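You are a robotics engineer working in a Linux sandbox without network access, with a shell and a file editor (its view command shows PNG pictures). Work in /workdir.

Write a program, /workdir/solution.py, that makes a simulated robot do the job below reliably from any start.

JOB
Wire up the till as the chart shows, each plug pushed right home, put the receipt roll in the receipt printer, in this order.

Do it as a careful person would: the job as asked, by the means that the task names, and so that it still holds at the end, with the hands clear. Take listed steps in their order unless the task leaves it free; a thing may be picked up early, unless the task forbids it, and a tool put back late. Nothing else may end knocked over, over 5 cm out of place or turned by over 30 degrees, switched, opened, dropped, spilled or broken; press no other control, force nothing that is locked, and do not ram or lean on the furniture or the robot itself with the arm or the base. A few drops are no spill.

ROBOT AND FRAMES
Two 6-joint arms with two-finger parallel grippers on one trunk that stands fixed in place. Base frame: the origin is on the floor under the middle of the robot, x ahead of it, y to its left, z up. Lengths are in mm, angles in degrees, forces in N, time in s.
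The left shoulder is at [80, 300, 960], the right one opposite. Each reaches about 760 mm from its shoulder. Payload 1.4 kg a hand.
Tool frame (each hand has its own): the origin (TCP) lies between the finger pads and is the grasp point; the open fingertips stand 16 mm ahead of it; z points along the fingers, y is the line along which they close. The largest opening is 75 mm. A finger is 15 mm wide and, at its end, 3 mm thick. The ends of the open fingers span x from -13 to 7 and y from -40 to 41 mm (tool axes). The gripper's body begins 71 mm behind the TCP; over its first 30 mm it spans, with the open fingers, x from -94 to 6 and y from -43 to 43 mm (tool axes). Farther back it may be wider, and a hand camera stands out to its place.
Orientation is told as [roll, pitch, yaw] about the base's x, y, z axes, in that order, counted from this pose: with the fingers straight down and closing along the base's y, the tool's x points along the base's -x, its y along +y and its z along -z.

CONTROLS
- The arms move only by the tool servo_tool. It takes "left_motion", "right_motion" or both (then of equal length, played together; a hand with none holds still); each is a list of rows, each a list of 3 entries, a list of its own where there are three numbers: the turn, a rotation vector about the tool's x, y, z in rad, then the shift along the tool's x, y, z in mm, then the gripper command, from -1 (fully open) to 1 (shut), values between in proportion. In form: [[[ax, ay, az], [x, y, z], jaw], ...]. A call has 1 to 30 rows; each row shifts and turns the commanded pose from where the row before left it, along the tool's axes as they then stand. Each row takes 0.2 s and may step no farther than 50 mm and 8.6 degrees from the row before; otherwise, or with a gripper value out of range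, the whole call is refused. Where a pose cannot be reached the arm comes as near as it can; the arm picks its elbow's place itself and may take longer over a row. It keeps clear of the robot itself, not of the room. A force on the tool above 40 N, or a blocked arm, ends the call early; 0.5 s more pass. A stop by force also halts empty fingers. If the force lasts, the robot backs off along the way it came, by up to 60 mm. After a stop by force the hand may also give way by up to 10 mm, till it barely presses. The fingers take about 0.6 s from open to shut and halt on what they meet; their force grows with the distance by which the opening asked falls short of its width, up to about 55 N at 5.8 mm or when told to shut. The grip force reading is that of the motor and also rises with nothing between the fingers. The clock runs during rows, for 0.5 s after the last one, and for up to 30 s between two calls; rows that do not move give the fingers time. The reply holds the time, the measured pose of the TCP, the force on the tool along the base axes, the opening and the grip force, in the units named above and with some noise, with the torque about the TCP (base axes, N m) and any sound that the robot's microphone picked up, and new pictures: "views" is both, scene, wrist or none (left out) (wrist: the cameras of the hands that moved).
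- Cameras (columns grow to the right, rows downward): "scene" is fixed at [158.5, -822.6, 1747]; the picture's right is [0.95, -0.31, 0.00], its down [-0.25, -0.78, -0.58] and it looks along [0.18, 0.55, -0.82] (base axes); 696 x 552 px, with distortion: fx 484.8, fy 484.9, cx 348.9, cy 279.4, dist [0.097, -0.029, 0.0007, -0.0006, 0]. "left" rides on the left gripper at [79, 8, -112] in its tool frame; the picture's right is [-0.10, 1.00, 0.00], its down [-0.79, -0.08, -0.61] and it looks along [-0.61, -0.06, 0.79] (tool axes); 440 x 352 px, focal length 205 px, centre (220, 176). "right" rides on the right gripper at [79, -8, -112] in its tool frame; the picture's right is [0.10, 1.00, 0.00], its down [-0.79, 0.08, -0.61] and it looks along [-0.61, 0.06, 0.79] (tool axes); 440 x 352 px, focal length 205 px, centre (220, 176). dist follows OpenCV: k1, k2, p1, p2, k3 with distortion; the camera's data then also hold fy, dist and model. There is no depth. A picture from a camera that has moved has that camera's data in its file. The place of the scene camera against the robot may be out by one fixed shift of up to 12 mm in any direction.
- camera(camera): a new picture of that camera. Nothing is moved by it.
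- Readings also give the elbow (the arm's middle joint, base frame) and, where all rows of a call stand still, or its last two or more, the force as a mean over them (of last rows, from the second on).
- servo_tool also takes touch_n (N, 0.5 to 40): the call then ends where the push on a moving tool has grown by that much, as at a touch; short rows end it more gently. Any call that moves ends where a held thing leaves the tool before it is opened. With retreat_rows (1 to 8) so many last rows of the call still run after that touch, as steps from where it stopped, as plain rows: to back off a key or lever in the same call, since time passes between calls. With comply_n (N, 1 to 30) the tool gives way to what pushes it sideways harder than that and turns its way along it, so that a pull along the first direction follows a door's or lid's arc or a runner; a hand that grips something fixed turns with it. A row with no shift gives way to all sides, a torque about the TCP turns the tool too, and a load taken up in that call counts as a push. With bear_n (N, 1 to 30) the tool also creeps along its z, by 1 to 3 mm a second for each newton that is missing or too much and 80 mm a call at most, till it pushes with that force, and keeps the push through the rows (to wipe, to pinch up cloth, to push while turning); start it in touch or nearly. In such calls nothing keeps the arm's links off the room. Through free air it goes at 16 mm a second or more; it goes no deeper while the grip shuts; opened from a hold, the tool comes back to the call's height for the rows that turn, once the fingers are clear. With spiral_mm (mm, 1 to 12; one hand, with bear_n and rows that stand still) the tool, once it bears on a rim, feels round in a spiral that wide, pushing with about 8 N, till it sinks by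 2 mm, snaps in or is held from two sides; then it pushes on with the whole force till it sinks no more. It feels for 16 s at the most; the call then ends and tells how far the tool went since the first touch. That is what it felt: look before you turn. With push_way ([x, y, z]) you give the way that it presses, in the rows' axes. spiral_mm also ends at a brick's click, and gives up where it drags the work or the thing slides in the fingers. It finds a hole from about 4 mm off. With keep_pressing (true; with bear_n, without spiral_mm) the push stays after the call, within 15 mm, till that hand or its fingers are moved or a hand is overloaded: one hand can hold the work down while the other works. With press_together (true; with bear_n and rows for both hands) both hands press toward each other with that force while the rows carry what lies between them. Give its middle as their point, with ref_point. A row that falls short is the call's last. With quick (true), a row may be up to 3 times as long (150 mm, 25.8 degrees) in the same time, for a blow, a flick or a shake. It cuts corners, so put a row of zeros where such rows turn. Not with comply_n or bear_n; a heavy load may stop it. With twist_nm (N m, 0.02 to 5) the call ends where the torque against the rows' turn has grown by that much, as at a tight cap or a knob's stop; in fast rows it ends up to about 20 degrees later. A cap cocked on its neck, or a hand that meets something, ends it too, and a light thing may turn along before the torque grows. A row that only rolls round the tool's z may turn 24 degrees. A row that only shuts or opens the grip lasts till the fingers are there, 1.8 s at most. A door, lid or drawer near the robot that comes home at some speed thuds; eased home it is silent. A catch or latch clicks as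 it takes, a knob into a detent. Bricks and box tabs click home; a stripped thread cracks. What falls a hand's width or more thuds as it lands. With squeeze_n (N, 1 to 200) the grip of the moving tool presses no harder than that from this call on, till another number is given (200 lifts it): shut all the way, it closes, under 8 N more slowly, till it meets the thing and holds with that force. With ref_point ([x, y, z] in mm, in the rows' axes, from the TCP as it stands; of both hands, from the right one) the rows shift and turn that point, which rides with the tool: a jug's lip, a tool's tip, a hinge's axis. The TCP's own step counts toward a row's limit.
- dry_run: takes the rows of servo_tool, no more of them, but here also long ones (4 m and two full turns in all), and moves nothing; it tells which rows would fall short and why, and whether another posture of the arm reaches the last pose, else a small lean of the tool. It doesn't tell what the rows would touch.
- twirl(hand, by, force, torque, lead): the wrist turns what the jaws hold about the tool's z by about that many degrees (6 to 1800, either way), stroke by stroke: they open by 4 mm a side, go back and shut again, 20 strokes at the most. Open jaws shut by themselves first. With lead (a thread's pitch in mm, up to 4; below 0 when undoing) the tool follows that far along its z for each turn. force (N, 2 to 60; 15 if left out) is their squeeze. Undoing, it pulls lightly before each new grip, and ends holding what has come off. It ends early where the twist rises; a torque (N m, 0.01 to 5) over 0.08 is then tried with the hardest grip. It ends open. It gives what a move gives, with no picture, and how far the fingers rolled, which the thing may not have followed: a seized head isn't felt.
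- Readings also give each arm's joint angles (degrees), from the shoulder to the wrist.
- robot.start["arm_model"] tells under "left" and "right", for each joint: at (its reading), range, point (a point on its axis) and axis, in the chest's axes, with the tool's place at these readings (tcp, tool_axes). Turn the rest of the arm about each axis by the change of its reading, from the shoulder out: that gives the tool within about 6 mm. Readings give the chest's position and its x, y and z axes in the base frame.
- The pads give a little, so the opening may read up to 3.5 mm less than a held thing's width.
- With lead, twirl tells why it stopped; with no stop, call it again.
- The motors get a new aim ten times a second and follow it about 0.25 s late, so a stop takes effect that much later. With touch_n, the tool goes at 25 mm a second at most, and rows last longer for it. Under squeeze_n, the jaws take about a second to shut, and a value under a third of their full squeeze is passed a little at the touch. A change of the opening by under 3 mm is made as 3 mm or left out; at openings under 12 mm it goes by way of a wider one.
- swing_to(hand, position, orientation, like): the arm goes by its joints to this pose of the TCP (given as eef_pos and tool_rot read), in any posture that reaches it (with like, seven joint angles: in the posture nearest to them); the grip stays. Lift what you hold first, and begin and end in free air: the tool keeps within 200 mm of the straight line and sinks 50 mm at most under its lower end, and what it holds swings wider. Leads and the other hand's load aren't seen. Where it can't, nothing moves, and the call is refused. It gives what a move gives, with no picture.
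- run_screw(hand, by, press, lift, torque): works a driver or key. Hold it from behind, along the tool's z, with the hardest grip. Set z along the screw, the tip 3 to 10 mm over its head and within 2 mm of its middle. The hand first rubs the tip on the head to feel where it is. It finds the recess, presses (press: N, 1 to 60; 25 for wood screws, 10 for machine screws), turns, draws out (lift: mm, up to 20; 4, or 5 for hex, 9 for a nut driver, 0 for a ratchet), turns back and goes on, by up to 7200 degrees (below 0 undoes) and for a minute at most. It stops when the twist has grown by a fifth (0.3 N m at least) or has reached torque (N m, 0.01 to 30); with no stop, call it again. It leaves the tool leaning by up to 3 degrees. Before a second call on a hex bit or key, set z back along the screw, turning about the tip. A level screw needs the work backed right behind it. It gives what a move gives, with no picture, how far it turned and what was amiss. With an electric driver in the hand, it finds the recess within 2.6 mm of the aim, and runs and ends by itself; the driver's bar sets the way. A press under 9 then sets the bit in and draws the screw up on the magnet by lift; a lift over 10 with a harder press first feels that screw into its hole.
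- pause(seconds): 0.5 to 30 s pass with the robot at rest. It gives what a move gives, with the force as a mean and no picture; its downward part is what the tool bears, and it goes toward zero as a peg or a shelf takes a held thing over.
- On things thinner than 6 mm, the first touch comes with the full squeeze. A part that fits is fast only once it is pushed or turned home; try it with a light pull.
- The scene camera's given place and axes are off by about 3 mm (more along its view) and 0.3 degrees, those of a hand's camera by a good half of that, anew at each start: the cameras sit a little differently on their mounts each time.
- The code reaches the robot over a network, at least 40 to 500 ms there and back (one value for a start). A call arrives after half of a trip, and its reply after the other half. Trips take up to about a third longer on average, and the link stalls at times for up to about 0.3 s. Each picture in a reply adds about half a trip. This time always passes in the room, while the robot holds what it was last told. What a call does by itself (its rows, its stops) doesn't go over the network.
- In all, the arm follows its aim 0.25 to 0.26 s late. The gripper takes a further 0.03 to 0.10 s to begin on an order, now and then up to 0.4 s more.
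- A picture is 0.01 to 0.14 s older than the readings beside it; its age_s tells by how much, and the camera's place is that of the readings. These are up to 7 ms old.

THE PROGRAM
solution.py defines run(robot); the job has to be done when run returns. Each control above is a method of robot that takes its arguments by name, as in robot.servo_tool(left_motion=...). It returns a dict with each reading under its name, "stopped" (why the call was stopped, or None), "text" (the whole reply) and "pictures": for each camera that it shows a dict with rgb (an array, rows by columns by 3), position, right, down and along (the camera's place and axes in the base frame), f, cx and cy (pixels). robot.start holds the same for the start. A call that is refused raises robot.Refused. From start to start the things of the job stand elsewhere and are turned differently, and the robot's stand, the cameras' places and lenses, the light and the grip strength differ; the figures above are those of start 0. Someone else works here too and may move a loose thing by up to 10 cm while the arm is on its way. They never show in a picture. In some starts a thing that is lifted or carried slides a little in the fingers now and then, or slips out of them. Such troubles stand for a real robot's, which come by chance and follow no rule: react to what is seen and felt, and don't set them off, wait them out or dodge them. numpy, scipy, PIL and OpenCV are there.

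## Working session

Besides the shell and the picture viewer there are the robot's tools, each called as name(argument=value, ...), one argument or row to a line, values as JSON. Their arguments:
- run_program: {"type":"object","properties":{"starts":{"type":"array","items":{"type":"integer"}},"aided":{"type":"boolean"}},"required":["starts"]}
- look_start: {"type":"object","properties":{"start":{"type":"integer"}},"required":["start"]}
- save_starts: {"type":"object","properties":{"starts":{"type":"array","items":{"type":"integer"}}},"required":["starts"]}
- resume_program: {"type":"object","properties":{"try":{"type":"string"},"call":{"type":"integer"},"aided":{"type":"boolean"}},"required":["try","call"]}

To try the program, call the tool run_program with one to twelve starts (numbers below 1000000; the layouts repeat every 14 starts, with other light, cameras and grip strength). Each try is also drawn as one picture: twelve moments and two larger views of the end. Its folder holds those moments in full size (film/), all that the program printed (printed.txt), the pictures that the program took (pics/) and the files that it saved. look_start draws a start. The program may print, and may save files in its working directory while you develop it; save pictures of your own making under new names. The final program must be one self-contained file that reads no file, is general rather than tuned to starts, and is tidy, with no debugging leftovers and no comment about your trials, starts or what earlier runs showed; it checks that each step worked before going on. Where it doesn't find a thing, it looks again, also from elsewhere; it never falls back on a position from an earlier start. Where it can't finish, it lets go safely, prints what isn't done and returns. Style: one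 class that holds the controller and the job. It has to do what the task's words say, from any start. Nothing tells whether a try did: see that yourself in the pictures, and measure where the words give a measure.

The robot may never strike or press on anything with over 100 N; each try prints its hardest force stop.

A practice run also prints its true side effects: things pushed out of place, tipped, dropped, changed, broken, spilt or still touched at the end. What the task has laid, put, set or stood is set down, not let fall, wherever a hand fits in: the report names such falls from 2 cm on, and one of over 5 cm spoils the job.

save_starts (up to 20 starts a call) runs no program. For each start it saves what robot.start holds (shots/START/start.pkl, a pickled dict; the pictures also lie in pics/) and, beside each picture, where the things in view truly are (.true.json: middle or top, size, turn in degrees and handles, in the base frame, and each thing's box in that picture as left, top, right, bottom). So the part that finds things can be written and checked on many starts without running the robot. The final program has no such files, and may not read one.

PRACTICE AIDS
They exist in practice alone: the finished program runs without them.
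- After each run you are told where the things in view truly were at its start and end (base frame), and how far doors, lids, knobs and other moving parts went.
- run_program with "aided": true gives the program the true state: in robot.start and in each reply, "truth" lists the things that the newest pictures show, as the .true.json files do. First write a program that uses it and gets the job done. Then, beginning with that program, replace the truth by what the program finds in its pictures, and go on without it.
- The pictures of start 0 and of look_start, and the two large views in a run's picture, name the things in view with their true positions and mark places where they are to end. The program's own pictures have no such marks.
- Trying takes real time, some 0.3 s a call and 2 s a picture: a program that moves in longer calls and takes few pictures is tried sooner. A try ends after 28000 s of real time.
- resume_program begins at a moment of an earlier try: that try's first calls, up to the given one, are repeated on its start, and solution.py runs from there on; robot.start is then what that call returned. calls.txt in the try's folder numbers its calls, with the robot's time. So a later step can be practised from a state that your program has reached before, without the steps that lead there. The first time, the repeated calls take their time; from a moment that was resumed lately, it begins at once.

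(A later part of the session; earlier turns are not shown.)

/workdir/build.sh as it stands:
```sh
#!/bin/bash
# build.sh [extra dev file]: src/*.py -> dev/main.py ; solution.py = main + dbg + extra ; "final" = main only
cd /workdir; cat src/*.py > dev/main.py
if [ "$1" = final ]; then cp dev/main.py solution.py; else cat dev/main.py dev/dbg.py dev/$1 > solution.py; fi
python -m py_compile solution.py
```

```bash
cd /workdir && ./build.sh none.py && wc -l solution.py && awk 'length>120' src/*.py | head; ls runs | tail -5
```

```text
2129 solution.py
052_start283
052_start284
052_start285
052_start286
053_start283
```

```bash
cd /workdir && cat src/f_job.py | sed -n 1,420p
```

```text
    # ------------------------------------------------------------ finding the things

    def find_till(self):
        """Place the till roughly from whole pictures, then exactly from its sockets."""
        pictures = self.robot.start["pictures"]
        for _ in range(3):
            views = [make_view(pictures[name]) for name in ("left", "right", "scene")]
            for view, arm in zip(views, self.arms):
                self.mask_gripper(view, arm)
            for place in rough_places(views)[:2]:
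                self.rough = self.till = place
                for arm in self.arms:
                    self.lock_on(arm)
                if self.fixes:
                    return
            pictures = {name: self.robot.camera(camera=name)["pictures"][name] for name in pictures}
        raise Setback("the till was not found")

    def lock_on(self, arm):
        """Look at the sockets from several sides, to learn how this arm truly stands to them."""
        middle = np.clip(0.6 * self.hand(arm)[1, 3] - 20, -200, 60)
        arm.opening, seen = 3, 0
        for x, aside, z, yaw, tilt in ((-130, 0, 175, 0, 30), (-100, -40, 115, -25, 40), (-100, 40, 115, 25, 40),
                                       (-190, 0, 175, 0, 40), (-170, -100, 175, 15, 45), (-230, -60, 150, -10, 50)):
            pose = frame((x, middle + aside, z), hand_axes(yaw, tilt))
            if seen < 3 and (seen or z > 140) and self.reaches(arm, [pose]):
                try:
                    self.travel(arm, pose, z)
                    seen += self.look(arm).marks > 1
                except Setback:
                    continue
        arm.ready, arm.rest = seen > 1, arm.joints
        if self.fixes:
            self.park(arm)

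    def arms_for(self, *points):
        """The arms that can work, each with the cost of using it at these points, the best first."""
        ys = carry(self.till, points)[:, 1]
        costs = [(abs(ys - arm.points[0][1]).sum() / 60 + 2 * arm.parked, arm) for arm in self.arms if arm.ready]
        return sorted(costs, key=lambda item: item[0])

    def look_at(self, point, yaw=0.0):
        """Look down on a point of the table and note what lies there."""
        for (tilt, ahead), (_, arm) in product(((0, 15), (20, 70), (40, 170)), self.arms_for(point)):
            for way in (yaw, self.bearing(arm, point)):
                place = np.r_[point[:2], 165] - euler(yaw=way)[:, 0] * ahead
                pose = frame(np.minimum(place, [-110, 400, 165]), hand_axes(way, tilt))
                if pose[0, 3] > place[0] - 35 and self.clearances(arm, [pose], 3)[0] > 20 and self.reaches(arm, [pose]):
                    self.turn_to(arm)
                    arm.opening = 3
                    self.travel(arm, pose)
                    return self.note_table(self.look(arm))

    def note_table(self, view):
        """Bring the list of loose plugs, the roll's place and the map of litter up to date."""
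        roll = spot_roll(view)
        if roll and (self.roll is None or roll.share > 0.6):
            self.roll = SimpleNamespace(kind="roll", pose=roll.pose)
        plugged = [plug for plug in self.plugs if plug.socket]
        covered = [carry(plug.pose, parts_of(plug.kind)[0] * [1.5, 1, 1]) for plug in plugged]
        if self.roll:
            covered.append(carry(self.roll.pose, parts_of("roll")[0] * 1.15))
        shown, paints, found = read_table(view, covered)
        loose = [loose_plug(colour, fit.pose, fit.share, fresh=True) for colour, fit in found]
        loose = [plug for plug in loose if not self.is_cord(plug)]
        for plug in self.plugs:
            around = carry(plug.pose, lattice([-20, 0, 20], [-12, 12], [0])[:, :, 0])
            if not (plug.socket or sample(shown.astype(np.float32), grid_cells(around)).min() > 0.5):
                plug.share *= 0.9
                loose.append(plug)
        self.plugs = plugged
        for plug in sorted(loose, key=lambda plug: -plug.share):
            alike = [other for other in self.plugs if other.kind == plug.kind]
            if len(alike) < 2 and all(other.socket or distance(other.pose, plug.pose) > 25 for other in alike):
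                self.plugs.append(plug)
        for colour, paint in paints.items():
            others = np.max([other for other in paints.values() if other is not paint], 0)
            bare = shown & ((cv2.dilate(others, np.ones((5, 5))) < 0.5) | (paint > 0.5))  # no other lead hides it
            self.litter[colour][bare] = paint[bare] > 0.5

    def is_cord(self, plug):
        """Whether a seeming plug points straight at its lead's fast end, as only a piece of the cord can."""
        anchor = self.anchor(plug)
        way = np.zeros(2) if anchor is None else anchor[:2] - plug.pose[:2, 3]
        return way @ plug.pose[:2, 0] > 0.85 * np.linalg.norm(way)

    def search(self, found, near=None):
        """Look over the table from one place after another until found() holds."""
        places = [(-130, 280, 0), (-130, -20, 0), (-130, -280, 0), (-130, -500, 0), (-90, 400, -20),
                  (-190, 130, 20), (-70, 130, -20), (-190, -380, -20), (-70, -150, 20), (-60, -570, 25)]
        for x, y, yaw in places if near is None else sorted(places, key=lambda place: abs(place[1] - near[1])):
            if found():
                break
            self.look_at(np.array([x, y, 0.0]), yaw)
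        return found()

    def review(self, plug):
        """Look at a plug again that may have moved; True if that was needed."""
        if plug.fresh:
            return False
        plug.fresh = True
        self.look_at(plug.pose[:3, 3])
        return True

    def loose_ends(self, colour):
        return [plug for plug in self.plugs if plug.kind == colour and not plug.socket]

    def under_loop(self, point):
        """How much a point is under a lead that hangs between two sockets, from 0 to 1."""
        ends = Counter(plug.kind for plug in self.plugs if plug.socket)
        apart = min([box_distance(point, *loop_of(colour)) for colour in ends if ends[colour] == 2], default=np.inf)
        return np.clip(1 - apart / 55, 0, 1)

    # ------------------------------------------------------------ choosing how to take a plug

    def litter_at(self, plug, pose, xs, ys):
        """How much of these points round a plug's pose is covered by other leads."""
        cells = grid_cells(carry(lying(plug.kind, *pose[:2, 3], heading(pose)), lattice(xs, ys, [0])[:, :, 0]))
        return np.max([sample(paint, cells) for colour, paint in self.litter.items() if colour != plug.kind], 0).mean()

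    def strain(self, pose):
        """The cost of working at a pose where the nearer arm is folded tight or stretched far."""
        reach = min(np.linalg.norm(carry(self.till, pose[:3, 3])[:2] - arm.points[0][:2]) for arm in self.arms)
        return max(0, 270 - reach, 0.7 * (reach - 570))

    def grips(self, plug, pose, arm, options):
        """Those of the options (cost, grip) that this arm can use on a plug at this pose, the best first."""
        (width, height), boxes, rated = girth(plug.kind, pose), self.obstacles(arm), []
        others = np.array([other.pose[:3, 3] for other in self.plugs if other is not plug] + [BAY])
        for cost, grip in options:
            hand, xs = grip_pose(plug.kind, pose, grip), grip.slide + np.r_[-6:13:3]
            beside = np.linspace(width / 2 + 2, (width + grip.room) / 2 + 5, 6)
            litter = self.litter_at(plug, pose, xs, np.r_[-beside, beside]) * is_loose(pose)
            if litter > 0.035 and not grip.lift and self.boldness < 3:
                continue  # the fingers would pinch another lead
            cost += litter * (30 if grip.lift else 100) + self.litter_at(plug, pose, xs, [-4, 0, 4]) * 60
            cost += 12 * (np.linalg.norm(others - (hand @ arm.mount)[:3, 3], axis=1).min() < 45)
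            highest = grip.lift + (width + grip.room / 2) * abs(hand[:3, 1] @ pose[:3, 1 + (not on_side(pose))])
            cost += 3 * max(0, highest + 5 - height)
            cost += 40 * self.under_loop(pose[:3, 3]) + 10 * self.under_loop((hand @ arm.mount)[:3, 3])
            rated.append((cost + 4 * self.boldness * self.dice.random(), grip, hand))
        for cost, grip, hand in sorted(rated, key=lambda item: item[0]):
            way = [hand, shifted(hand, [0, 0, 30]), self.hover(hand)]
            if self.clearances(arm, way, width + grip.room, boxes=boxes).min() > 4 and self.reaches(arm, way):
                if self.joints_for(arm, hand)[2] > PICKING_ELBOW:
                    yield cost, grip

    @staticmethod
    def hover(hand):
        """The pose from which the hand comes down to a grip: above and behind it, and off the devices' faces."""
        return shifted(hand, hand[:3, 0] * [27, 27, 0] + [-np.clip(hand[0, 3] + 60, 0, 25), 0, 70])

    def stand_off(self, arm, socket, in_hand):
        """The hand's pose before a socket, if possible with the held plug seen against a plain face; or None."""
        for depth, above in ((-40, -19 if socket.startswith("till") else 5), (-25, 12), (-15, 35)):
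            pose = seated(socket, depth, (0, above)) @ inverse(in_hand)
            if self.reaches(arm, [pose]):
                return pose

    def seat_cost(self, arm, socket, kind, in_hand):
        """How tight it is for this arm to push a plug home that it holds like this; None if it cannot."""
        way = [pose @ inverse(in_hand) for pose in (seated(socket), seated(socket, -16), seated(socket, -10, (0, 25)))]
        joints = self.joints_for(arm, way[0])
        if (joints is None or joints[2] < PUSHING_ELBOW or not self.reaches(arm, way, joints)
                or self.stand_off(arm, socket, in_hand) is None):
            return None
        pushing = joints + self.give(arm, joints, 24 * AHEAD, tip_of(kind, in_hand))
        clearance = self.clearances(arm, way, breadth(kind, in_hand)).min()
        if clearance > 4 and ((arm.limits[0] < pushing) & (pushing < arm.limits[1])).all():
            return max(0, 9.5 - clearance) + max(0, 75 - joints[2]) / 6

    def holds(self, arm, socket, pose):
        """The grips on a plug at this pose with which this arm can push it home in a socket, as (cost, grip)."""
        kind, found = SOCKETS[socket][0], []
        for group in HOLDS:
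            for tilt, lean, slide in [] if found and not self.boldness else group:
                grip = Grip(tilt, lean + roll_of(pose), 0, 22, slide, 0)
                cost = self.seat_cost(arm, socket, kind, clamped(grip_pose(kind, pose, grip), pose))
                if cost is not None:
                    found.append((cost + abs(tilt - 43) / 2 + abs(slide + 3) / 2, grip))
        return found

    def in_reach(self, socket):
        """Whether a plug can go straight from the table to this socket."""
        return any(self.holds(arm, socket, lying(SOCKETS[socket][0], -150, 0, 0)) for arm in self.arms if arm.ready)

    def plan_grip(self, plug, pose, socket):
        """The best (cost, arm, grip) to take a plug at this pose straight to a socket, or None."""
        if on_side(pose):
            return None
        roll, plans = roll_of(pose), []
        leans = roll + np.array([0, 9, -9] + [-np.copysign(16, roll)] * int(abs(roll) > 20))
        to_serve = [SOCKETS[name][1] for name in self.open_sockets() if SOCKETS[name][0] == plug.kind]
        for arm_cost, arm in self.arms_for(pose[:3, 3], *to_serve):
            if plans and arm_cost > plans[0][0]:
                break
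            options = self.holds(arm, socket, pose)
            if is_loose(pose):  # it lines itself up, so the hand may be turned a little
                options = [(cost + abs(lean - 0.65 * roll) / 2 + abs(skew) / 4 + abs(22 - abs(lean) / 2 - room) / 5
                            + 6 * bool(lean), grip._replace(lean=lean, skew=skew, room=room))
                           for (cost, grip), lean, skew, room in product(options, leans, (0, 12, -12), (22, 12))]
            plans += [(arm_cost + cost, arm, grip) for cost, grip in islice(self.grips(plug, pose, arm, options), 1)]
        return min(plans, key=lambda plan: plan[0], default=None)

    def anchor(self, plug):
        """Where a plug's lead is fast, if its other end is in a socket."""
        return next((carry(other.pose, (-27, 0, 0)) for other in self.plugs
                     if other.kind == plug.kind and other.socket and other is not plug), None)

    def free_places(self, plug, near):
        """Poses on the open table, near this one, to which a plug's lead lets it go, the best first.

        A lead that is fast at its other end twists the less, the straighter it runs."""
        rated, anchor = [], self.anchor(plug)
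        xs = np.unique(np.clip(near[0, 3] + np.array([-100, -50, -25, 0, 25, 50, 100]), -195, -70))
        for x, aside, turning in product(xs, np.r_[-210:211:30], np.r_[-120:121:30]):
            place = lying(plug.kind, x, near[1, 3] + aside, heading(near) + turning)
            cost = distance(place, near) / 10 + abs(turning) / 8
            if anchor is not None:
                way = carry(place, (-27, 0, 0)) - anchor
                if np.linalg.norm(way) > LEAD_LENGTH - 25:
                    continue
                cost += (LEAD_LENGTH - way @ place[:3, 0]) / (5 if on_side(plug.pose) else 15)
            cost += 150 * self.litter_at(plug, place, np.r_[-24:31:6], np.r_[-24:25:4]) + self.strain(place)
            cost += 40 * self.under_loop(place[:3, 3]) + max(0, TABLE_FRONT + 25 - carry(place, (-110, 0, 0))[0]) / 2
            rated.append((cost, place))
        return [place for _, place in sorted(rated, key=lambda item: item[0])]

    def landing(self, arm, kind, in_hand, place, roll):
        """The hand's pose that sets a plug down at a place with this roll, or None if the arm cannot do that."""
        hand, width = place @ frame(axes=euler(roll)) @ inverse(in_hand), PLUG[kind][1]
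        corners = np.vstack([carry(in_hand, parts_of(kind)[0]), *finger_corners(width)])
        hand = shifted(hand, [0, 0, -carry(hand, corners)[:, 2].min()])
        way = [hand, shifted(hand, [0, 0, 25] - 30 * hand[:3, 2])]
        if (self.under_loop(carry(hand, (-10, 0, -90))) < 0.8 and self.clearances(arm, way, width + 4).min() > 2
                and self.reaches(arm, way)):
            return hand

    def plan_shift(self, plug, socket):
        """How to move a plug to a place from where it can be taken for a socket: (arm, grip, place, roll), or None.

        A plug that lies on its side is set down tipped so far that it falls flat."""
        roll, rolls, tilts, height = roll_of(plug.pose), [0], (35, 20, 0), girth(plug.kind, plug.pose)[1]
        if on_side(plug.pose):
            roll, rolls, tilts = roll - np.copysign(90, roll), np.copysign([35, 145], roll), (0,)
        leans, skews = (0, 10, -10, 18, -18, 26, -26, 34, -34), (0, 20, -20, 180, 160, 200)
        options = [(abs(grip.tilt - 20) / 10 + abs(grip.lean * np.cos(np.radians(grip.skew)) - 0.7 * roll) / 3
                    + abs((grip.skew + 90) % 180 - 90) / 5 + (22 - grip.room) / 5 + grip.lift / 2, grip)
                   for grip in map(Grip._make, product(tilts, leans, skews, (22, 12), (0,), (0, 0.55 * height)))]
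        if not on_side(plug.pose):  # the cord may be in reach where the plug is not
            options += [(20 + abs(skew) / 5, Grip(tilt, 0, skew, 14, BY_THE_CORD, 0))
                        for tilt, skew in product((35, 50), (0, 20, -20))]
        ways = sorted(((arm_cost + cost, arm, grip) for arm_cost, arm in self.arms_for(plug.pose[:3, 3])
                       for cost, grip in islice(self.grips(plug, plug.pose, arm, options), 12)), key=lambda way: way[0])
        for place in self.free_places(plug, plug.pose)[:250] if ways else []:
            for roll, (_, arm, grip) in product(rolls, ways):
                in_hand = clamped(grip_pose(plug.kind, plug.pose, grip), plug.pose)
                if self.landing(arm, plug.kind, in_hand, place, roll) is not None:
                    plan = self.plan_grip(plug, place, socket)
                    if plan and (self.boldness or is_plain(plan[2])):
                        return arm, grip, place, roll
                    break

    # ------------------------------------------------------------ taking and laying down

    def lose(self, arm, plug):
        """Forget a plug that is not where it was, and look for it there."""
        self.plugs = [other for other in self.plugs if other is not plug]
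        self.unload(arm)
        self.look_at(plug.pose[:3, 3])
        raise Setback(f"a {plug.kind} plug is not where it was")

    def close_in(self, arm, plug, grip):
        """Bring the open fingers round a plug on the table, looking as they come nearer."""
        def above(height):
            return shifted(grip_pose(plug.kind, plug.pose, grip), [0, 0, height])

        self.travel(arm, self.hover(above(0)), 130)
        shifts = (0, 0), (6, 0), (-6, 0), (0, 6), (0, -6)
        fit = fit_lying(self.look(arm), plug.pose, plug.kind, (0, 30, -30), shifts, 16)
        if fit.share < 0.45:
            self.lose(arm, plug)
        planned, plug.pose, plug.fresh = plug.pose, fit.pose, True
        if distance(fit.pose, planned) > 12 or (fit.pose[:3, 0] @ planned[:3, 0] < 0.96):
            raise Setback(f"a {plug.kind} plug has moved")
        if abs(roll_of(fit.pose) - roll_of(planned)) % 165 > 15 or abs(fit.pose[2, 0] - planned[2, 0]) > 0.15:
            raise Setback(f"a {plug.kind} plug lies tipped")
        for _ in range(2):
            self.follow(arm, [above(28)], 15)
            self.settle(arm, above(20), DOWN, 3, 2)
            fit = fit_outline(self.look(arm), plug.pose, plug.kind, spread(1.5, 2, 1.5, 0.5, 0.5, 2), (6, 3, 2, 1.5))
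            if fit.share < 0.15:
                self.lose(arm, plug)
            if fit.share > 0.4:
                plug.pose = fit.pose
            self.settle(arm, above(0), DOWN, 1.8, 3, beyond=2.5 * (is_loose(plug.pose) and not grip.lift))
            if self.hand(arm)[2, 3] < above(4.5)[2, 3]:
                return
        if not is_plain(grip):
            plug.fresh = False
            raise Setback(f"a finger landed on a {plug.kind} plug")

    def pick(self, arm, plug, grip, squarely=True):
        """Grip a plug, gently at first: the fingers' opening tells whether they have it alone, and by which faces."""
        self.turn_to(arm)
        arm.opening = girth(plug.kind, plug.pose)[0] + grip.room
        self.close_in(arm, plug, grip)
        self.set_jaws(arm, 0, squeeze_n=12)
        width, height = breadth(plug.kind, clamped(self.hand(arm), plug.pose)), girth(plug.kind, plug.pose)[1]
        if arm.width < (width + 1.5 if squarely else np.hypot(width, height) - 1.5):
            self.set_jaws(arm, 0, squeeze_n=200)
            if abs(arm.width + 1 - width) < 1:
                return self.note_grip(arm, plug)
            if abs(arm.width + 1 - height) < 0.7:
                plug.pose = lying(plug.kind, *plug.pose[:2, 3], heading(plug.pose), roll_of(plug.pose) + 90)
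                raise Setback(f"a {plug.kind} plug lies on another face than it seemed to")
            if not squarely and (grip.slide == BY_THE_CORD or arm.width > min(width, height) - 2):
                return self.note_grip(arm, plug)
        elif is_loose(plug.pose) and not grip.lift:  # a cord may lie unseen beside it
            self.litter["felt"][np.linalg.norm(TABLE_GRID - plug.pose[:3, 3], axis=-1) < 22] = 1
        plug.fresh = False
        raise Setback(f"the fingers missed a {plug.kind} plug")

    def note_grip(self, arm, thing):
        thing.gripped = inverse(nudged(arm.mount, self.errors[arm.errors][9:])) @ clamped(self.hand(arm), thing.pose)
        arm.held, thing.in_camera, thing.width = thing, thing.gripped, arm.width
        thing.sightings, thing.known, thing.cant, thing.home = [], False, 0, False
        self.litter["felt"][:] = 0
        for plug in self.plugs:
            plug.fresh = False

    def slack_pull(self, arm):
        """The shift toward its other end that keeps the held plug's lead slack as it is lifted."""
        anchor = self.anchor(arm.held)
        way = np.zeros(3) if anchor is None else (anchor - self.hand(arm)[:3, 3]) * [1, 1, 0]
        return way * max(0, 1 - 0.77 * LEAD_LENGTH / max(np.linalg.norm(way), 1))

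    def lay_down(self, arm, places, roll):
        """Set the held plug down at the first of these places that the arm can reach, or else just as it is turned."""
        plug = arm.held
        below = self.hand(arm) @ self.in_hand(arm)
        below[0, 3] = np.clip(below[0, 3], TABLE_FRONT + 25, -60)
        for place, roll in [(place, roll) for place in places] + [(below, 0)]:
            hand = self.landing(arm, plug.kind, self.in_hand(arm), place, roll)
            if hand is not None:
                self.travel(arm, shifted(hand, [0, 0, 22]), 45, self.slack_pull(arm))
                self.follow(arm, [shifted(hand, DOWN)], 8)
                return self.let_go(arm)
        raise Setback(f"there is no place for a {plug.kind} plug")

    def let_go(self, arm, room=14):
        """Open the fingers a little and draw the hand away, backward and, as far as the arm reaches, up."""
        thing, hand = arm.held, self.hand(arm)
        if thing and thing.kind != "roll" and not thing.socket:
            thing.pose = hand @ self.in_hand(arm)
        arm.held = None
        self.set_jaws(arm, min(FULL_OPENING, max(arm.opening, arm.width + room)))
        back = shifted(hand, [0, 0, 8] - 25 * hand[:3, 2])
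        for way in [back, shifted(back, [0, 0, 30])], [back], [shifted(hand, [-30, 0, 12])]:
            if self.joints_for(arm, way[-1], arm.joints, 2) is not None:
                return self.follow(arm, way, 12)

    def shift(self, plugs, socket):
        """Move one of these plugs to where it can be taken better; False if there is no way to."""
        for plug in plugs:
            plan = self.plan_shift(plug, socket)
            if plan and not self.review(plug):
                arm, grip, place, roll = plan
                self.pick(arm, plug, grip, squarely=False)
                self.lay_down(arm, [place] + self.free_places(plug, place)[:60], roll)
            if plan:
                return True
        return False

    def rake(self, plug):
        """Drag a plug that lies close under a device's face out to the open table; False if that cannot be done."""
        tips = np.array([min(plug.pose[0, 3] + 14, -8), plug.pose[1, 3], 1])
        sides = self.dice.permutation([1, -1])
        for (_, arm), lean, tilt, side in product(self.arms_for(tips), (30, 38), (20, 35, 0), sides):
            axes = hand_axes(-90 * side, tilt, lean * side)
            hand = frame(tips - axes @ FINGER[1], axes)
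            way = [shifted(hand, step) for step in ((-30, 0, 60), (0, 0, 20), (0, 0, 0), (-55, 0, 0), (-55, 0, 45))]
            if self.clearances(arm, way, 0).min() > 2 and self.reaches(arm, way):
                self.turn_to(arm)
                arm.opening, plug.fresh = 0, False
                self.travel(arm, way[0], 130)
                self.look(arm)
                self.follow(arm, way[1:2], 12)
                self.settle(arm, way[1], DOWN, 2, 3)
                self.follow(arm, way[2:], 6)
                return True
        return False

    def laying_way(self, arm, socket, place):
        """The hand's poses that lift the held lead clear and lay it from this place toward a socket, or None.

        A plug that could come to rest on its narrow side is toppled over its broad one, then dragged into line."""
        def holding(x, y, z, yaw, pitch):
            return frame((x, y, z), euler(0, pitch, yaw)) @ frame((72, 0, 0)) @ inverse(self.in_hand(arm))

        hand, y, side = self.hand(arm), place[1, 3], np.sign(heading(place))
        end, (_, width, height, _, _) = SOCKETS[socket][1][1] + side * 25, PLUG[arm.held.kind]
        yaws = -side * np.array([45, 20, 0, -25, -50])
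        for above, yaw, pitch, share in product((35, 10), yaws, (-20, -40), (0, 0.5, 1)):
            x = place[0, 3] + (50 + pitch - side * yaw) / 3  # a stiff cord carries its far end outward
            if height < width < 1.3 * height:
                foot = np.array([max(x, -150), y + side * 55])
                stops = [(*foot, HANGING + above), (*foot, HANGING), (*foot + euler(yaw=yaw)[:2, 0] * 60, 280),
                         (x + 20, y + 0.27 * (end - y), 235)]
            else:
                foot = x, y + side * 20
                stops = [(*foot, HANGING + above), (*foot, HANGING), (x, y + 0.27 * (end - y), 250)]
            lifting = min(hand[1, 3] + share * (y - hand[1, 3]) / 2, 290)
            hands = [shifted(hand, [-10, 0, 100]),
                     holding(np.clip(hand[0, 3], -170, -130), lifting, HANGING + above, share * yaw, pitch),
                     *(holding(*stop, yaw, pitch) for stop in stops),
                     holding(x, y + 0.65 * (end - y), 165, yaw, pitch / 2), holding(x / 2 - 75, end, 100, yaw, 0)]
            way = [pose for a, b in zip([hand] + hands, hands) for pose in between(a, b, 40, 8)]
            if all(self.reaches(arm, [pose]) for pose in hands[2:0:-1]) and self.reaches(arm, way, arm.joints):
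                clearances = self.clearances(arm, way, arm.width)
```

```bash
cd /workdir && cat src/f_job.py | sed -n 420,900p
```

```text
                clearances = self.clearances(arm, way, arm.width)
                if clearances[:3].min() > -2 and clearances[3:].min() > 12:
                    return hands

    def lay_out(self, arm, socket):
        """Lift a loose lead clear of the others and lay it so that its far end is easy to take next.

        The best side for that is the right, where no leads hang yet. Gives the socket for the held end:
        this one, unless the far end is much better off with the lead the other way round, or this way has failed."""
        plug, rated = arm.held, []
        far = loose_plug(plug.kind, None, 0.5, fresh=False)
        self.plugs = [other for other in self.plugs if other.kind != plug.kind or other is plug]
        reversible = self.seat_cost(arm, fellow(socket), plug.kind, self.in_hand(arm)) is not None
        firsts = [socket, fellow(socket)] if reversible else [socket]
        for first, side, x, slack in product(firsts, (1, -1), (-135, -150, -110, -162, -185), (0, 50, 100)):
            place = lying(plug.kind, x, SOCKETS[first][1][1] + side * (325 + 0.55 * x - slack), side * 70)
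            litter = sum(self.litter_at(far, place, np.r_[-40:41:8], np.r_[-wide:wide + 1:3]) for wide in (21, 39))
            cost = x + 185 if twists(first) else abs(x + 135) / 8 + 5 * max(0, -170 - x)
            cost += 1.2 * slack + 100 * litter + 60 * self.under_loop(place[:3, 3]) + 150 * (side > 0)
            rated.append((cost + 110 * ((first != socket) != (self.setbacks[plug.kind] > 1)), first, side, place))
        for _, first, side, far.pose in sorted(rated, key=lambda item: item[0]):
            second = fellow(first) if self.in_reach(fellow(first)) else first
            way = self.plan_grip(far, far.pose, second) and self.laying_way(arm, first, far.pose)
            if way:
                self.plugs.append(far)
                arm.parked = False
                self.follow(arm, way[:3], 25)
                self.drive(arm, [], still=12)  # the lead stops swinging
                self.follow(arm, way[3:], 18)
                if twists(first) or (self.setbacks[plug.kind] and plug.kind != "white"):
                    self.untwist(arm, first, side)
                return first
        return socket

    def untwist(self, arm, socket, side):
        """Stretch a lead that lies to this side, and roll it against its twist, so that its far plug falls flat."""
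        for roll in (52, 45, 38, 30):
            pose = seated(socket, -40, (-60 * side, 35)) @ frame(axes=euler(-roll * side)) @ inverse(self.in_hand(arm))
            if self.reaches(arm, [pose]) and self.clearances(arm, [pose], arm.width)[0] > 12:
                with suppress(Setback):
                    return self.travel(arm, pose, pose[2, 3] - 10)

    # ------------------------------------------------------------ plugging in

    def nose(self, arm):
        """Where the tip of the held plug's nose is."""
        return tip_of(arm.held.kind, self.hand(arm) @ self.in_hand(arm))

    def seating(self, arm, socket, depth, offset=(0, 0)):
        """The hand's pose with the held plug's nose so deep in a socket."""
        play = -SIDE_PLAY * np.sin(np.radians(self.bearing(arm, SOCKETS[socket][1])))
        return seated(socket, depth, np.add(offset, (play, 0)), arm.held.cant) @ inverse(self.in_hand(arm))

    def take_bearings(self, arm, socket, before, afresh):
        """Look from a pose before a socket; if no mark shows there, look from higher up as well.

        To begin afresh is to forget what was measured by one mark alone, and look from higher up first."""
        if afresh:
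            self.fixes = [fix for fix in self.fixes if fix.marks > 1] or self.fixes
            self.calibrate()
        if afresh or not self.look(arm).marks:
            for aside in (0, -35, 35):
                with suppress(Setback):
                    self.travel(arm, self.seating(arm, socket, -55, (aside, 55)), 0)
                    if self.look(arm).marks > 1:
                        break
            self.travel(arm, before, 0)
            self.look(arm)

    def choose_cant(self, arm, socket):
        """Pitch the held plug against its socket as little as gives the hand room and reach to push it home."""
        for cant in (0, 2, -2, 4, -4):
            arm.held.cant = cant
            home = self.seating(arm, socket, None)
            if self.joints_for(arm, home, arm.joints) is not None and self.clearances(arm, [home], arm.width)[0] > 3.5:
                return
        raise Setback(f"a {arm.held.kind} plug sits askew in the fingers")

    def plug_in(self, arm, socket):
        """Carry the held plug to a socket, line it up by sight and push it home."""
        plug, binds = arm.held, 0
        before = self.stand_off(arm, socket, self.in_hand(arm))
        if before is None:
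            raise Setback(f"a {plug.kind} plug sits askew in the fingers")
        self.travel(arm, before, max(SOCKETS[socket][1][2] + 25, 95), self.slack_pull(arm))
        for misses, offset in enumerate([(0, 0.5)] * 3 + [(1.2, 1.5), (-1.2, -0.5), (-1.2, 1.5), (1.2, -0.5)]):
            self.take_bearings(arm, socket, before, afresh=misses == 2)
            self.settle(arm, self.seating(arm, socket, -10, (0, -2)), AHEAD, 3, 2)
            self.look(arm)
            self.choose_cant(arm, socket)
            self.settle(arm, self.seating(arm, socket, -4, offset), AHEAD, 2, 2)
            self.look(arm)
            self.settle(arm, self.seating(arm, socket, 0, offset), AHEAD, 1.3, 5, beyond=3.5, force=3)
            touch = self.nose(arm)[0]
            if self.push_home(arm, socket, offset):
                return
            if self.nose(arm)[0] < touch + 1.5:
                ray = plug.gripped[:3, 3] / np.linalg.norm(plug.gripped[:3, 3])
                plug.gripped = shifted(plug.gripped, -0.7 * self.nose(arm)[0] * ray)
            else:
                binds += 1
            plug.known = False
            self.draw_back(arm)
            self.follow(arm, [before], 12)
            if binds == 2:
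                break
        raise Setback(f"a {plug.kind} plug did not go into the {socket} socket")

    def push_home(self, arm, socket, offset=(0, 0)):
        """Push ever harder until the plug snaps in or sticks part way, and let go; False if it does not go in."""
        plug, first = arm.held, self.nose(arm)[0]
        for force in PUSHES:
            self.press(arm, self.seating(arm, socket, self.nose(arm)[0] + 2.5, offset), force)
            plug.home = self.reply["text"].rfind("snap") > self.reply["text"].rfind("pop")
            depth, *aside = self.nose(arm) - SOCKETS[socket][1]
            if plug.home:
                if self.reply["stopped"]:  # the hand has backed off, and may have taken the plug along
                    self.press(arm, self.seating(arm, socket, depth + 2.5, offset), PUSHES[1])
                break
            if np.hypot(*aside) > 4.5 or (force[0] > 20 and depth < first + 1.5):
                return False
            if force[0] > 26 and depth > PLUG[plug.kind][4] + 5:
                break  # the fingers have met the device's face
        if not plug.home and depth < first + 4:
            return False
        plug.socket, plug.pose = socket, seated(socket)
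        self.litter[plug.kind][:] = 0
        self.let_go(arm)
        return True

    def draw_back(self, arm):
        """Pull the held plug straight off the nearest socket, no harder than needed."""
        socket, pops = min(SOCKETS, key=lambda name: np.linalg.norm(SOCKETS[name][1] - self.nose(arm))), self.pops
        for force in (2, 5, 9, 14, 20, 26):
            depth, *aside = self.nose(arm) - SOCKETS[socket][1]
            if depth > -4 and np.hypot(*aside) < 25:
                self.press(arm, self.seating(arm, socket, depth - 6, aside if force == 2 else (0, 0.5)), -force * AHEAD)
        self.pops = pops
        if depth > -15 and np.hypot(*aside) < 25:
            self.follow(arm, [self.seating(arm, socket, -25, (0, 3))], 8)

    def stands_out(self, plug):
        """How far a plug stands out of its socket; if it seems to, it is looked at from other sides too."""
        outs, place = [], plug.pose[:3, 3]
        for (_, arm), (yaw, tilt) in product(self.arms_for(place), INSPECTIONS):
            pose = frame(place + euler(yaw=yaw) @ [-60, 0, 0] + [0, 0, 85], hand_axes(yaw, tilt))
            if self.clearances(arm, [pose], 50)[0] > 12 and self.reaches(arm, [pose]):
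                self.turn_to(arm)
                arm.opening = 50
                self.travel(arm, pose, 160)
                outs.append(gap_of(self.look(arm), plug))
                if outs[-1] < SNUG or len(outs) == 3:
                    break
        return min(outs, default=0)

    def take_seated(self, plug, bound_for):
        """Grip a plug that sits in a socket, so as to push it home in that or another; gives the arm that has it."""
        known, socket, plug.socket = self.plugs, plug.socket, None
        try:
            plan = self.plan_grip(plug, plug.pose, bound_for)
            if not plan:
                raise Setback(f"the plug in the {socket} socket cannot be gripped")
            self.pick(plan[1], plug, plan[2])
        except Setback:
            self.plugs, plug.socket, plug.pose = known, socket, seated(socket)
            raise
        return plan[1]

    def check_plugs(self):
        """Look whether the plugs are home; each has snapped in, so it takes a pop or a clear gap to doubt one."""
        pops = self.pops
        for plug in sorted((plug for plug in self.plugs if plug.home), key=lambda plug: -plug.pose[1, 3]):
            plug.gap = self.stands_out(plug)
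            plug.home = plug.gap < HOLDING or not (pops or ASKEW < plug.gap < np.inf)
        self.pops -= pops

    def firm_up(self, plug):
        """Push once more on a plug that has snapped in, but has since been drawn back a little."""
        socket = plug.socket
        plug.pose, plug.nudges = shifted(seated(socket), -AHEAD * plug.gap), plug.nudges + 1
        arm = self.take_seated(plug, socket)
        for force in PUSHES[:4]:
            self.press(arm, self.seating(arm, socket, self.nose(arm)[0] + 2.5), force)
        plug.socket, plug.pose, plug.home = socket, seated(socket), True
        self.let_go(arm)

    def reseat(self, plug):
        """Grip a plug anew that is not right home, and push it in; forget it if it can be neither seen nor gripped."""
        socket, out = plug.socket, self.stands_out(plug)
        self.setbacks[socket] += 0.5
        plug.pose = shifted(seated(socket), -AHEAD * (out if out < np.inf else 3))
        try:
            arm = self.take_seated(plug, socket)
        except Setback:
            self.plugs = [other for other in self.plugs if other is not plug or out < np.inf]
            raise
        if not self.push_home(arm, socket):
            self.draw_back(arm)
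            self.plug_in(arm, socket)

    def lay_anew(self, plug):
        """Pull out a lead whose free end cannot be had, lay it out afresh and plug it in again."""
        socket, arm = plug.socket, self.take_seated(plug, plug.socket)
        self.draw_back(arm)
        self.plug_in(arm, self.lay_out(arm, socket))

    def move_over(self, plug, socket):
        """Take a plug by its corners, which only a socket lets the fingers do, and move it to another socket."""
        origin, arm = plug.socket, self.take_seated(plug, socket)
        plug.known = True  # the socket has placed it in the fingers more exactly than a picture would
        self.draw_back(arm)
        try:
            self.plug_in(arm, socket)
        except Setback:
            self.plug_in(arm, origin)
            raise

    # ------------------------------------------------------------ the wiring, step by step

    def choose_order(self):
        """Change the order of the leads where the arms stand awkwardly to the devices."""
        holds = [self.holds(arm, "receipt printer", lying("yellow", -150, 0, 0)) for arm in self.arms if arm.ready]
        if all(grip.tilt < 30 for _, grip in sum(holds, [])):
            self.order[:2] = "white", "yellow"  # a hand that comes straight down passes inside the white loop
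        if not self.in_reach("scanner"):
            self.order[3:] = "blue", "green"  # that leaves a socket free for a stopover

    def open_sockets(self):
        """The sockets with no plug home in them, in the order to serve them: lead by lead, and the lower one first."""
        sockets = set(SOCKETS) - {plug.socket for plug in self.plugs if plug.home}
        return sorted(sockets, key=lambda name: (self.order.index(SOCKETS[name][0]), SOCKETS[name][1][2]))

    def stopover(self, socket):
        """The nearest free socket of the same shape, where a plug can be taken afresh for one that is out of reach."""
        colour, place, _ = SOCKETS[socket]
        alike = [name for name in self.open_sockets() if HOLE[SOCKETS[name][0]] == HOLE[colour] and self.in_reach(name)]
        return min(alike, key=lambda name: np.linalg.norm(SOCKETS[name][1] - place), default=None)

    def advance(self, socket, target):
        """Bring a loose plug for a socket to the target socket, or nearer to that; False if none can be had."""
        plans = [(self.plan_grip(plug, plug.pose, target), plug) for plug in self.loose_ends(SOCKETS[socket][0])]
        plans.sort(key=lambda item: item[0][0] if item[0] else 50 + 40 * self.under_loop(item[1].pose[:3, 3]))
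        (plan, plug), plugs = plans[0], [plug for _, plug in plans]
        if self.review(plug):
            return True
        both_loose = self.anchor(plug) is None
        if not both_loose and self.under_loop(plug.pose[:3, 3] - 30 * AHEAD) == 1 and self.setbacks[plug.kind] < 2:
            return False  # lifted from there, it might hook the lead that hangs over it
        cornered = [plug for plug in plugs if plug.pose[0, 3] > -50 and both_loose and not plan]
        moves = [lambda: self.shift(plugs, target), lambda: any(map(self.rake, cornered))]
        if self.boldness == 1:
            moves.reverse()
        if not (plan and (is_plain(plan[2]) or self.boldness)) and any(move() for move in moves):
            self.setbacks[socket] += 0.5
            return True
        if plan:
            _, arm, grip = plan
            self.pick(arm, plug, grip)
            self.plug_in(arm, self.lay_out(arm, target) if both_loose else target)
        return bool(plan)

    def work_on(self, socket):
        """Take the next step toward having a plug in this socket."""
        colour, place, _ = SOCKETS[socket]
        fast, target = [plug for plug in self.plugs if plug.kind == colour and plug.socket], socket
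        for plug in fast:
            if plug.socket == socket or not (plug.home or len(fast) == 2):
                return self.reseat(plug)
        if not self.in_reach(socket):
            target = self.stopover(socket) if fast else fellow(socket)
            if len(fast) == 2 or not target:
                return self.move_over(min(fast, key=lambda plug: distance(plug.pose, seated(socket))), socket)
        stuck = fast and self.setbacks[socket] > 5 * (1 + self.setbacks[colour])
        if stuck or not (self.search(lambda: self.loose_ends(colour), place) and self.advance(socket, target)):
            self.plugs = [plug for plug in self.plugs if plug.socket or plug.kind != colour]
            if not fast:
                raise Setback(f"no {colour} plug is within reach")
            self.setbacks.update([colour, socket])
            self.lay_anew(fast[0])

    def attempt(self, name, step, *arguments):
        """Try a step, and tell whether it went through; after setbacks its choices are varied, boldly by turns."""
        setbacks = int(self.setbacks[name])
        self.boldness = setbacks and 1 + (setbacks - 1) % 3
        try:
            step(*arguments)
        except (Setback, ValueError, cv2.error) as setback:
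            self.setbacks[name] += 1
            self.recover(setback)
            return False
        return True

    def recover(self, setback):
        """After a setback, leave the hands empty and off the table."""
        print(f"Setback: {setback}.")
        for arm in self.arms:
            for step in [self.unload] * 4 + [self.let_go]:
                with suppress(Setback):
                    step(arm)
                    break

    def unload(self, arm):
        """Set down what is still in a hand, and take the hand off the table."""
        thing = arm.held
        if thing and arm.width < 2.5:
            thing.pose, arm.held = shifted(thing.pose, (self.hand(arm) - thing.pose)[:3, 3] * [1, 1, 0]), None
            self.roll = None if thing is self.roll else self.roll
        if not arm.held:
            if self.hand(arm)[2, 3] < 60 or not arm.opening:
                self.let_go(arm)
            return
        thing.width = arm.width
        if thing is self.roll:
            self.set_roll_down(arm, thing.pose)
        else:
            self.draw_back(arm)
            anchored = self.anchor(thing) is not None and is_loose(thing.pose)
            places = self.free_places(thing, thing.pose if anchored else self.hand(arm) @ self.in_hand(arm))
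            self.lay_down(arm, places, 90 * (abs(self.in_hand(arm)[1, 1]) < 0.7))

    def wire_up(self):
        """Serve the sockets one by one; the plugs are checked at the end, and when one may have come out."""
        checked = False
        while True:
            sockets = [socket for socket in self.open_sockets() if self.setbacks[socket] < PATIENCE]
            proud = [plug for plug in self.plugs if plug.home and SNUG < plug.gap < np.inf and plug.nudges < 2]
            if (self.pops or not (sockets or checked)) and self.setbacks["check"] < PATIENCE:
                checked = self.attempt("check", self.check_plugs)
            elif sockets:
                checked = False
                self.setbacks[sockets[0]] += 0.1
                self.attempt(sockets[0], self.work_on, sockets[0])
            elif proud:
                checked = False
                self.attempt("gap", self.firm_up, proud[0])
            else:
                return

    # ------------------------------------------------------------ the roll

    def roll_landing(self, arm, in_hand, place):
        """The hand's pose that lays the roll at a place, or None if the arm cannot do that."""
        for skew, tilt in product((0, 180), (22, 35, 10, 45, 0)):
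            axes = hand_axes(heading(place) + skew, tilt)
            hand = frame(place[:3, 3] - axes @ in_hand[:3, 3], axes)
            if self.reaches(arm, [hand, shifted(hand, [0, 0, 80])]):
                return hand

    def plan_roll_grip(self):
        """The arm and the grip with which to take the roll by its end faces."""
        pose = self.roll.pose
        for (_, arm), skew, tilt in product(self.arms_for(pose[:3, 3], BAY), (0, 180), (22, 35, 10, 0)):
            grip = Grip(tilt, 0, skew, FULL_OPENING - ROLL_WIDTH, 0, 5)
            hand = grip_pose("roll", pose, grip)
            if (self.clearances(arm, [hand], FULL_OPENING, boxes=self.obstacles(arm, with_roll=False))[0] > 3
                    and self.reaches(arm, [hand, self.hover(hand)])
                    and self.roll_landing(arm, clamped(hand, pose), frame(BAY)) is not None):
                return arm, grip
        self.roll = None
        raise Setback("the roll lies out of reach")

    def take_roll(self):
        """Grip the roll, after a look that tells whether it is still there; gives the arm that has it."""
        roll, (arm, grip) = self.roll, self.plan_roll_grip()
        self.turn_to(arm)
        arm.opening = FULL_OPENING
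        self.travel(arm, self.hover(grip_pose("roll", roll.pose, grip)), 140)
        for height in (35, 0):
            view, self.roll = self.look(arm), None
            fit = fit_outline(view, roll.pose, "roll", spread(5, 5, 2, 0.5, 0.5, 6), (9, 5, 3, 2))
            if fit.share < 0.4 or distance(fit.pose, roll.pose) > 15:
                self.note_table(view)
                raise Setback("the roll is not where it was")
            self.roll, roll.pose = roll, fit.pose
            self.follow(arm, [shifted(grip_pose("roll", roll.pose, grip), [0, 0, height + 10])], 12)
            self.settle(arm, shifted(grip_pose("roll", roll.pose, grip), [0, 0, height]), DOWN, 3, 2)
        self.set_jaws(arm, 0, squeeze_n=25)
        if abs(arm.width - ROLL_WIDTH) > 5:
            self.roll = None
            raise Setback("the fingers missed the roll")
        self.note_grip(arm, roll)
        return arm

    def set_roll_down(self, arm, place):
        """Carry the held roll over a place, lower it until it lies there, and let go."""
        def landing(height):
            hand = self.roll_landing(arm, self.in_hand(arm), place)
            if hand is None:
                raise Setback("the roll's place is out of reach")
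            return shifted(hand, [0, 0, height])

        self.travel(arm, landing(55), 125)
        self.look(arm)
        self.settle(arm, landing(45), DOWN, 3, 3)
        self.look(arm)
        self.follow(arm, [landing(10)], 10)
        self.follow(arm, [landing(-4)], 4)
        self.let_go(arm, 10)

    def check_bay(self):
        """Look whether the roll lies in the printer."""
        for (_, arm), tilt in product(self.arms_for(BAY), (22, 35, 45)):
            pose = frame(BAY + [-15, 0, 75], hand_axes(0, tilt))
            if self.reaches(arm, [pose]):
                self.turn_to(arm)
                arm.opening = FULL_OPENING
                self.travel(arm, pose, 135)
                view, doubt = self.look(arm), spread(5, 8, 2, 0.5, 0.5, 8)
                fit = best_fit(fit_outline(view, frame(BAY + [x, 0, 0]), "roll", doubt, (9, 5, 3, 2))
                               for x in (0, -10, 10))
                if fit.share > 0.45 and (abs(fit.pose[:3, 3] - BAY) < [20, 30, 12]).all():
                    self.roll_loaded = True
                    return
        self.roll = None
        raise Setback("the roll is not in the printer")

    def load_roll(self):
        if self.search(lambda: self.roll, BAY):
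            self.set_roll_down(self.take_roll(), frame(BAY))
        self.check_bay()

    # ------------------------------------------------------------ the whole job

    def run(self):
        self.attempt("till", self.find_till)
        if any(arm.ready for arm in self.arms):
            self.choose_order()
            self.attempt("search", self.search, lambda: len(self.plugs) == len(SOCKETS))
            self.wire_up()
            while not (self.open_sockets() or self.roll_loaded) and self.setbacks["roll"] < PATIENCE:
                self.attempt("roll", self.load_roll)
            if self.pops:
                self.wire_up()
            for arm in self.arms * 2:
                self.attempt("park", self.park, arm)
        wired = [plug.socket for plug in self.plugs if plug.home and SOCKETS[plug.socket][0] == plug.kind]
        undone = [f"the {socket} socket lacks its plug" for socket in SOCKETS if socket not in wired]
        undone += [] if self.roll_loaded else ["the roll is not in the printer"]
        print(f"Not done: {'; '.join(undone)}." if undone else "The till is wired up and the roll is in the printer.")


def run(robot):
    TillJob(robot).run()
```

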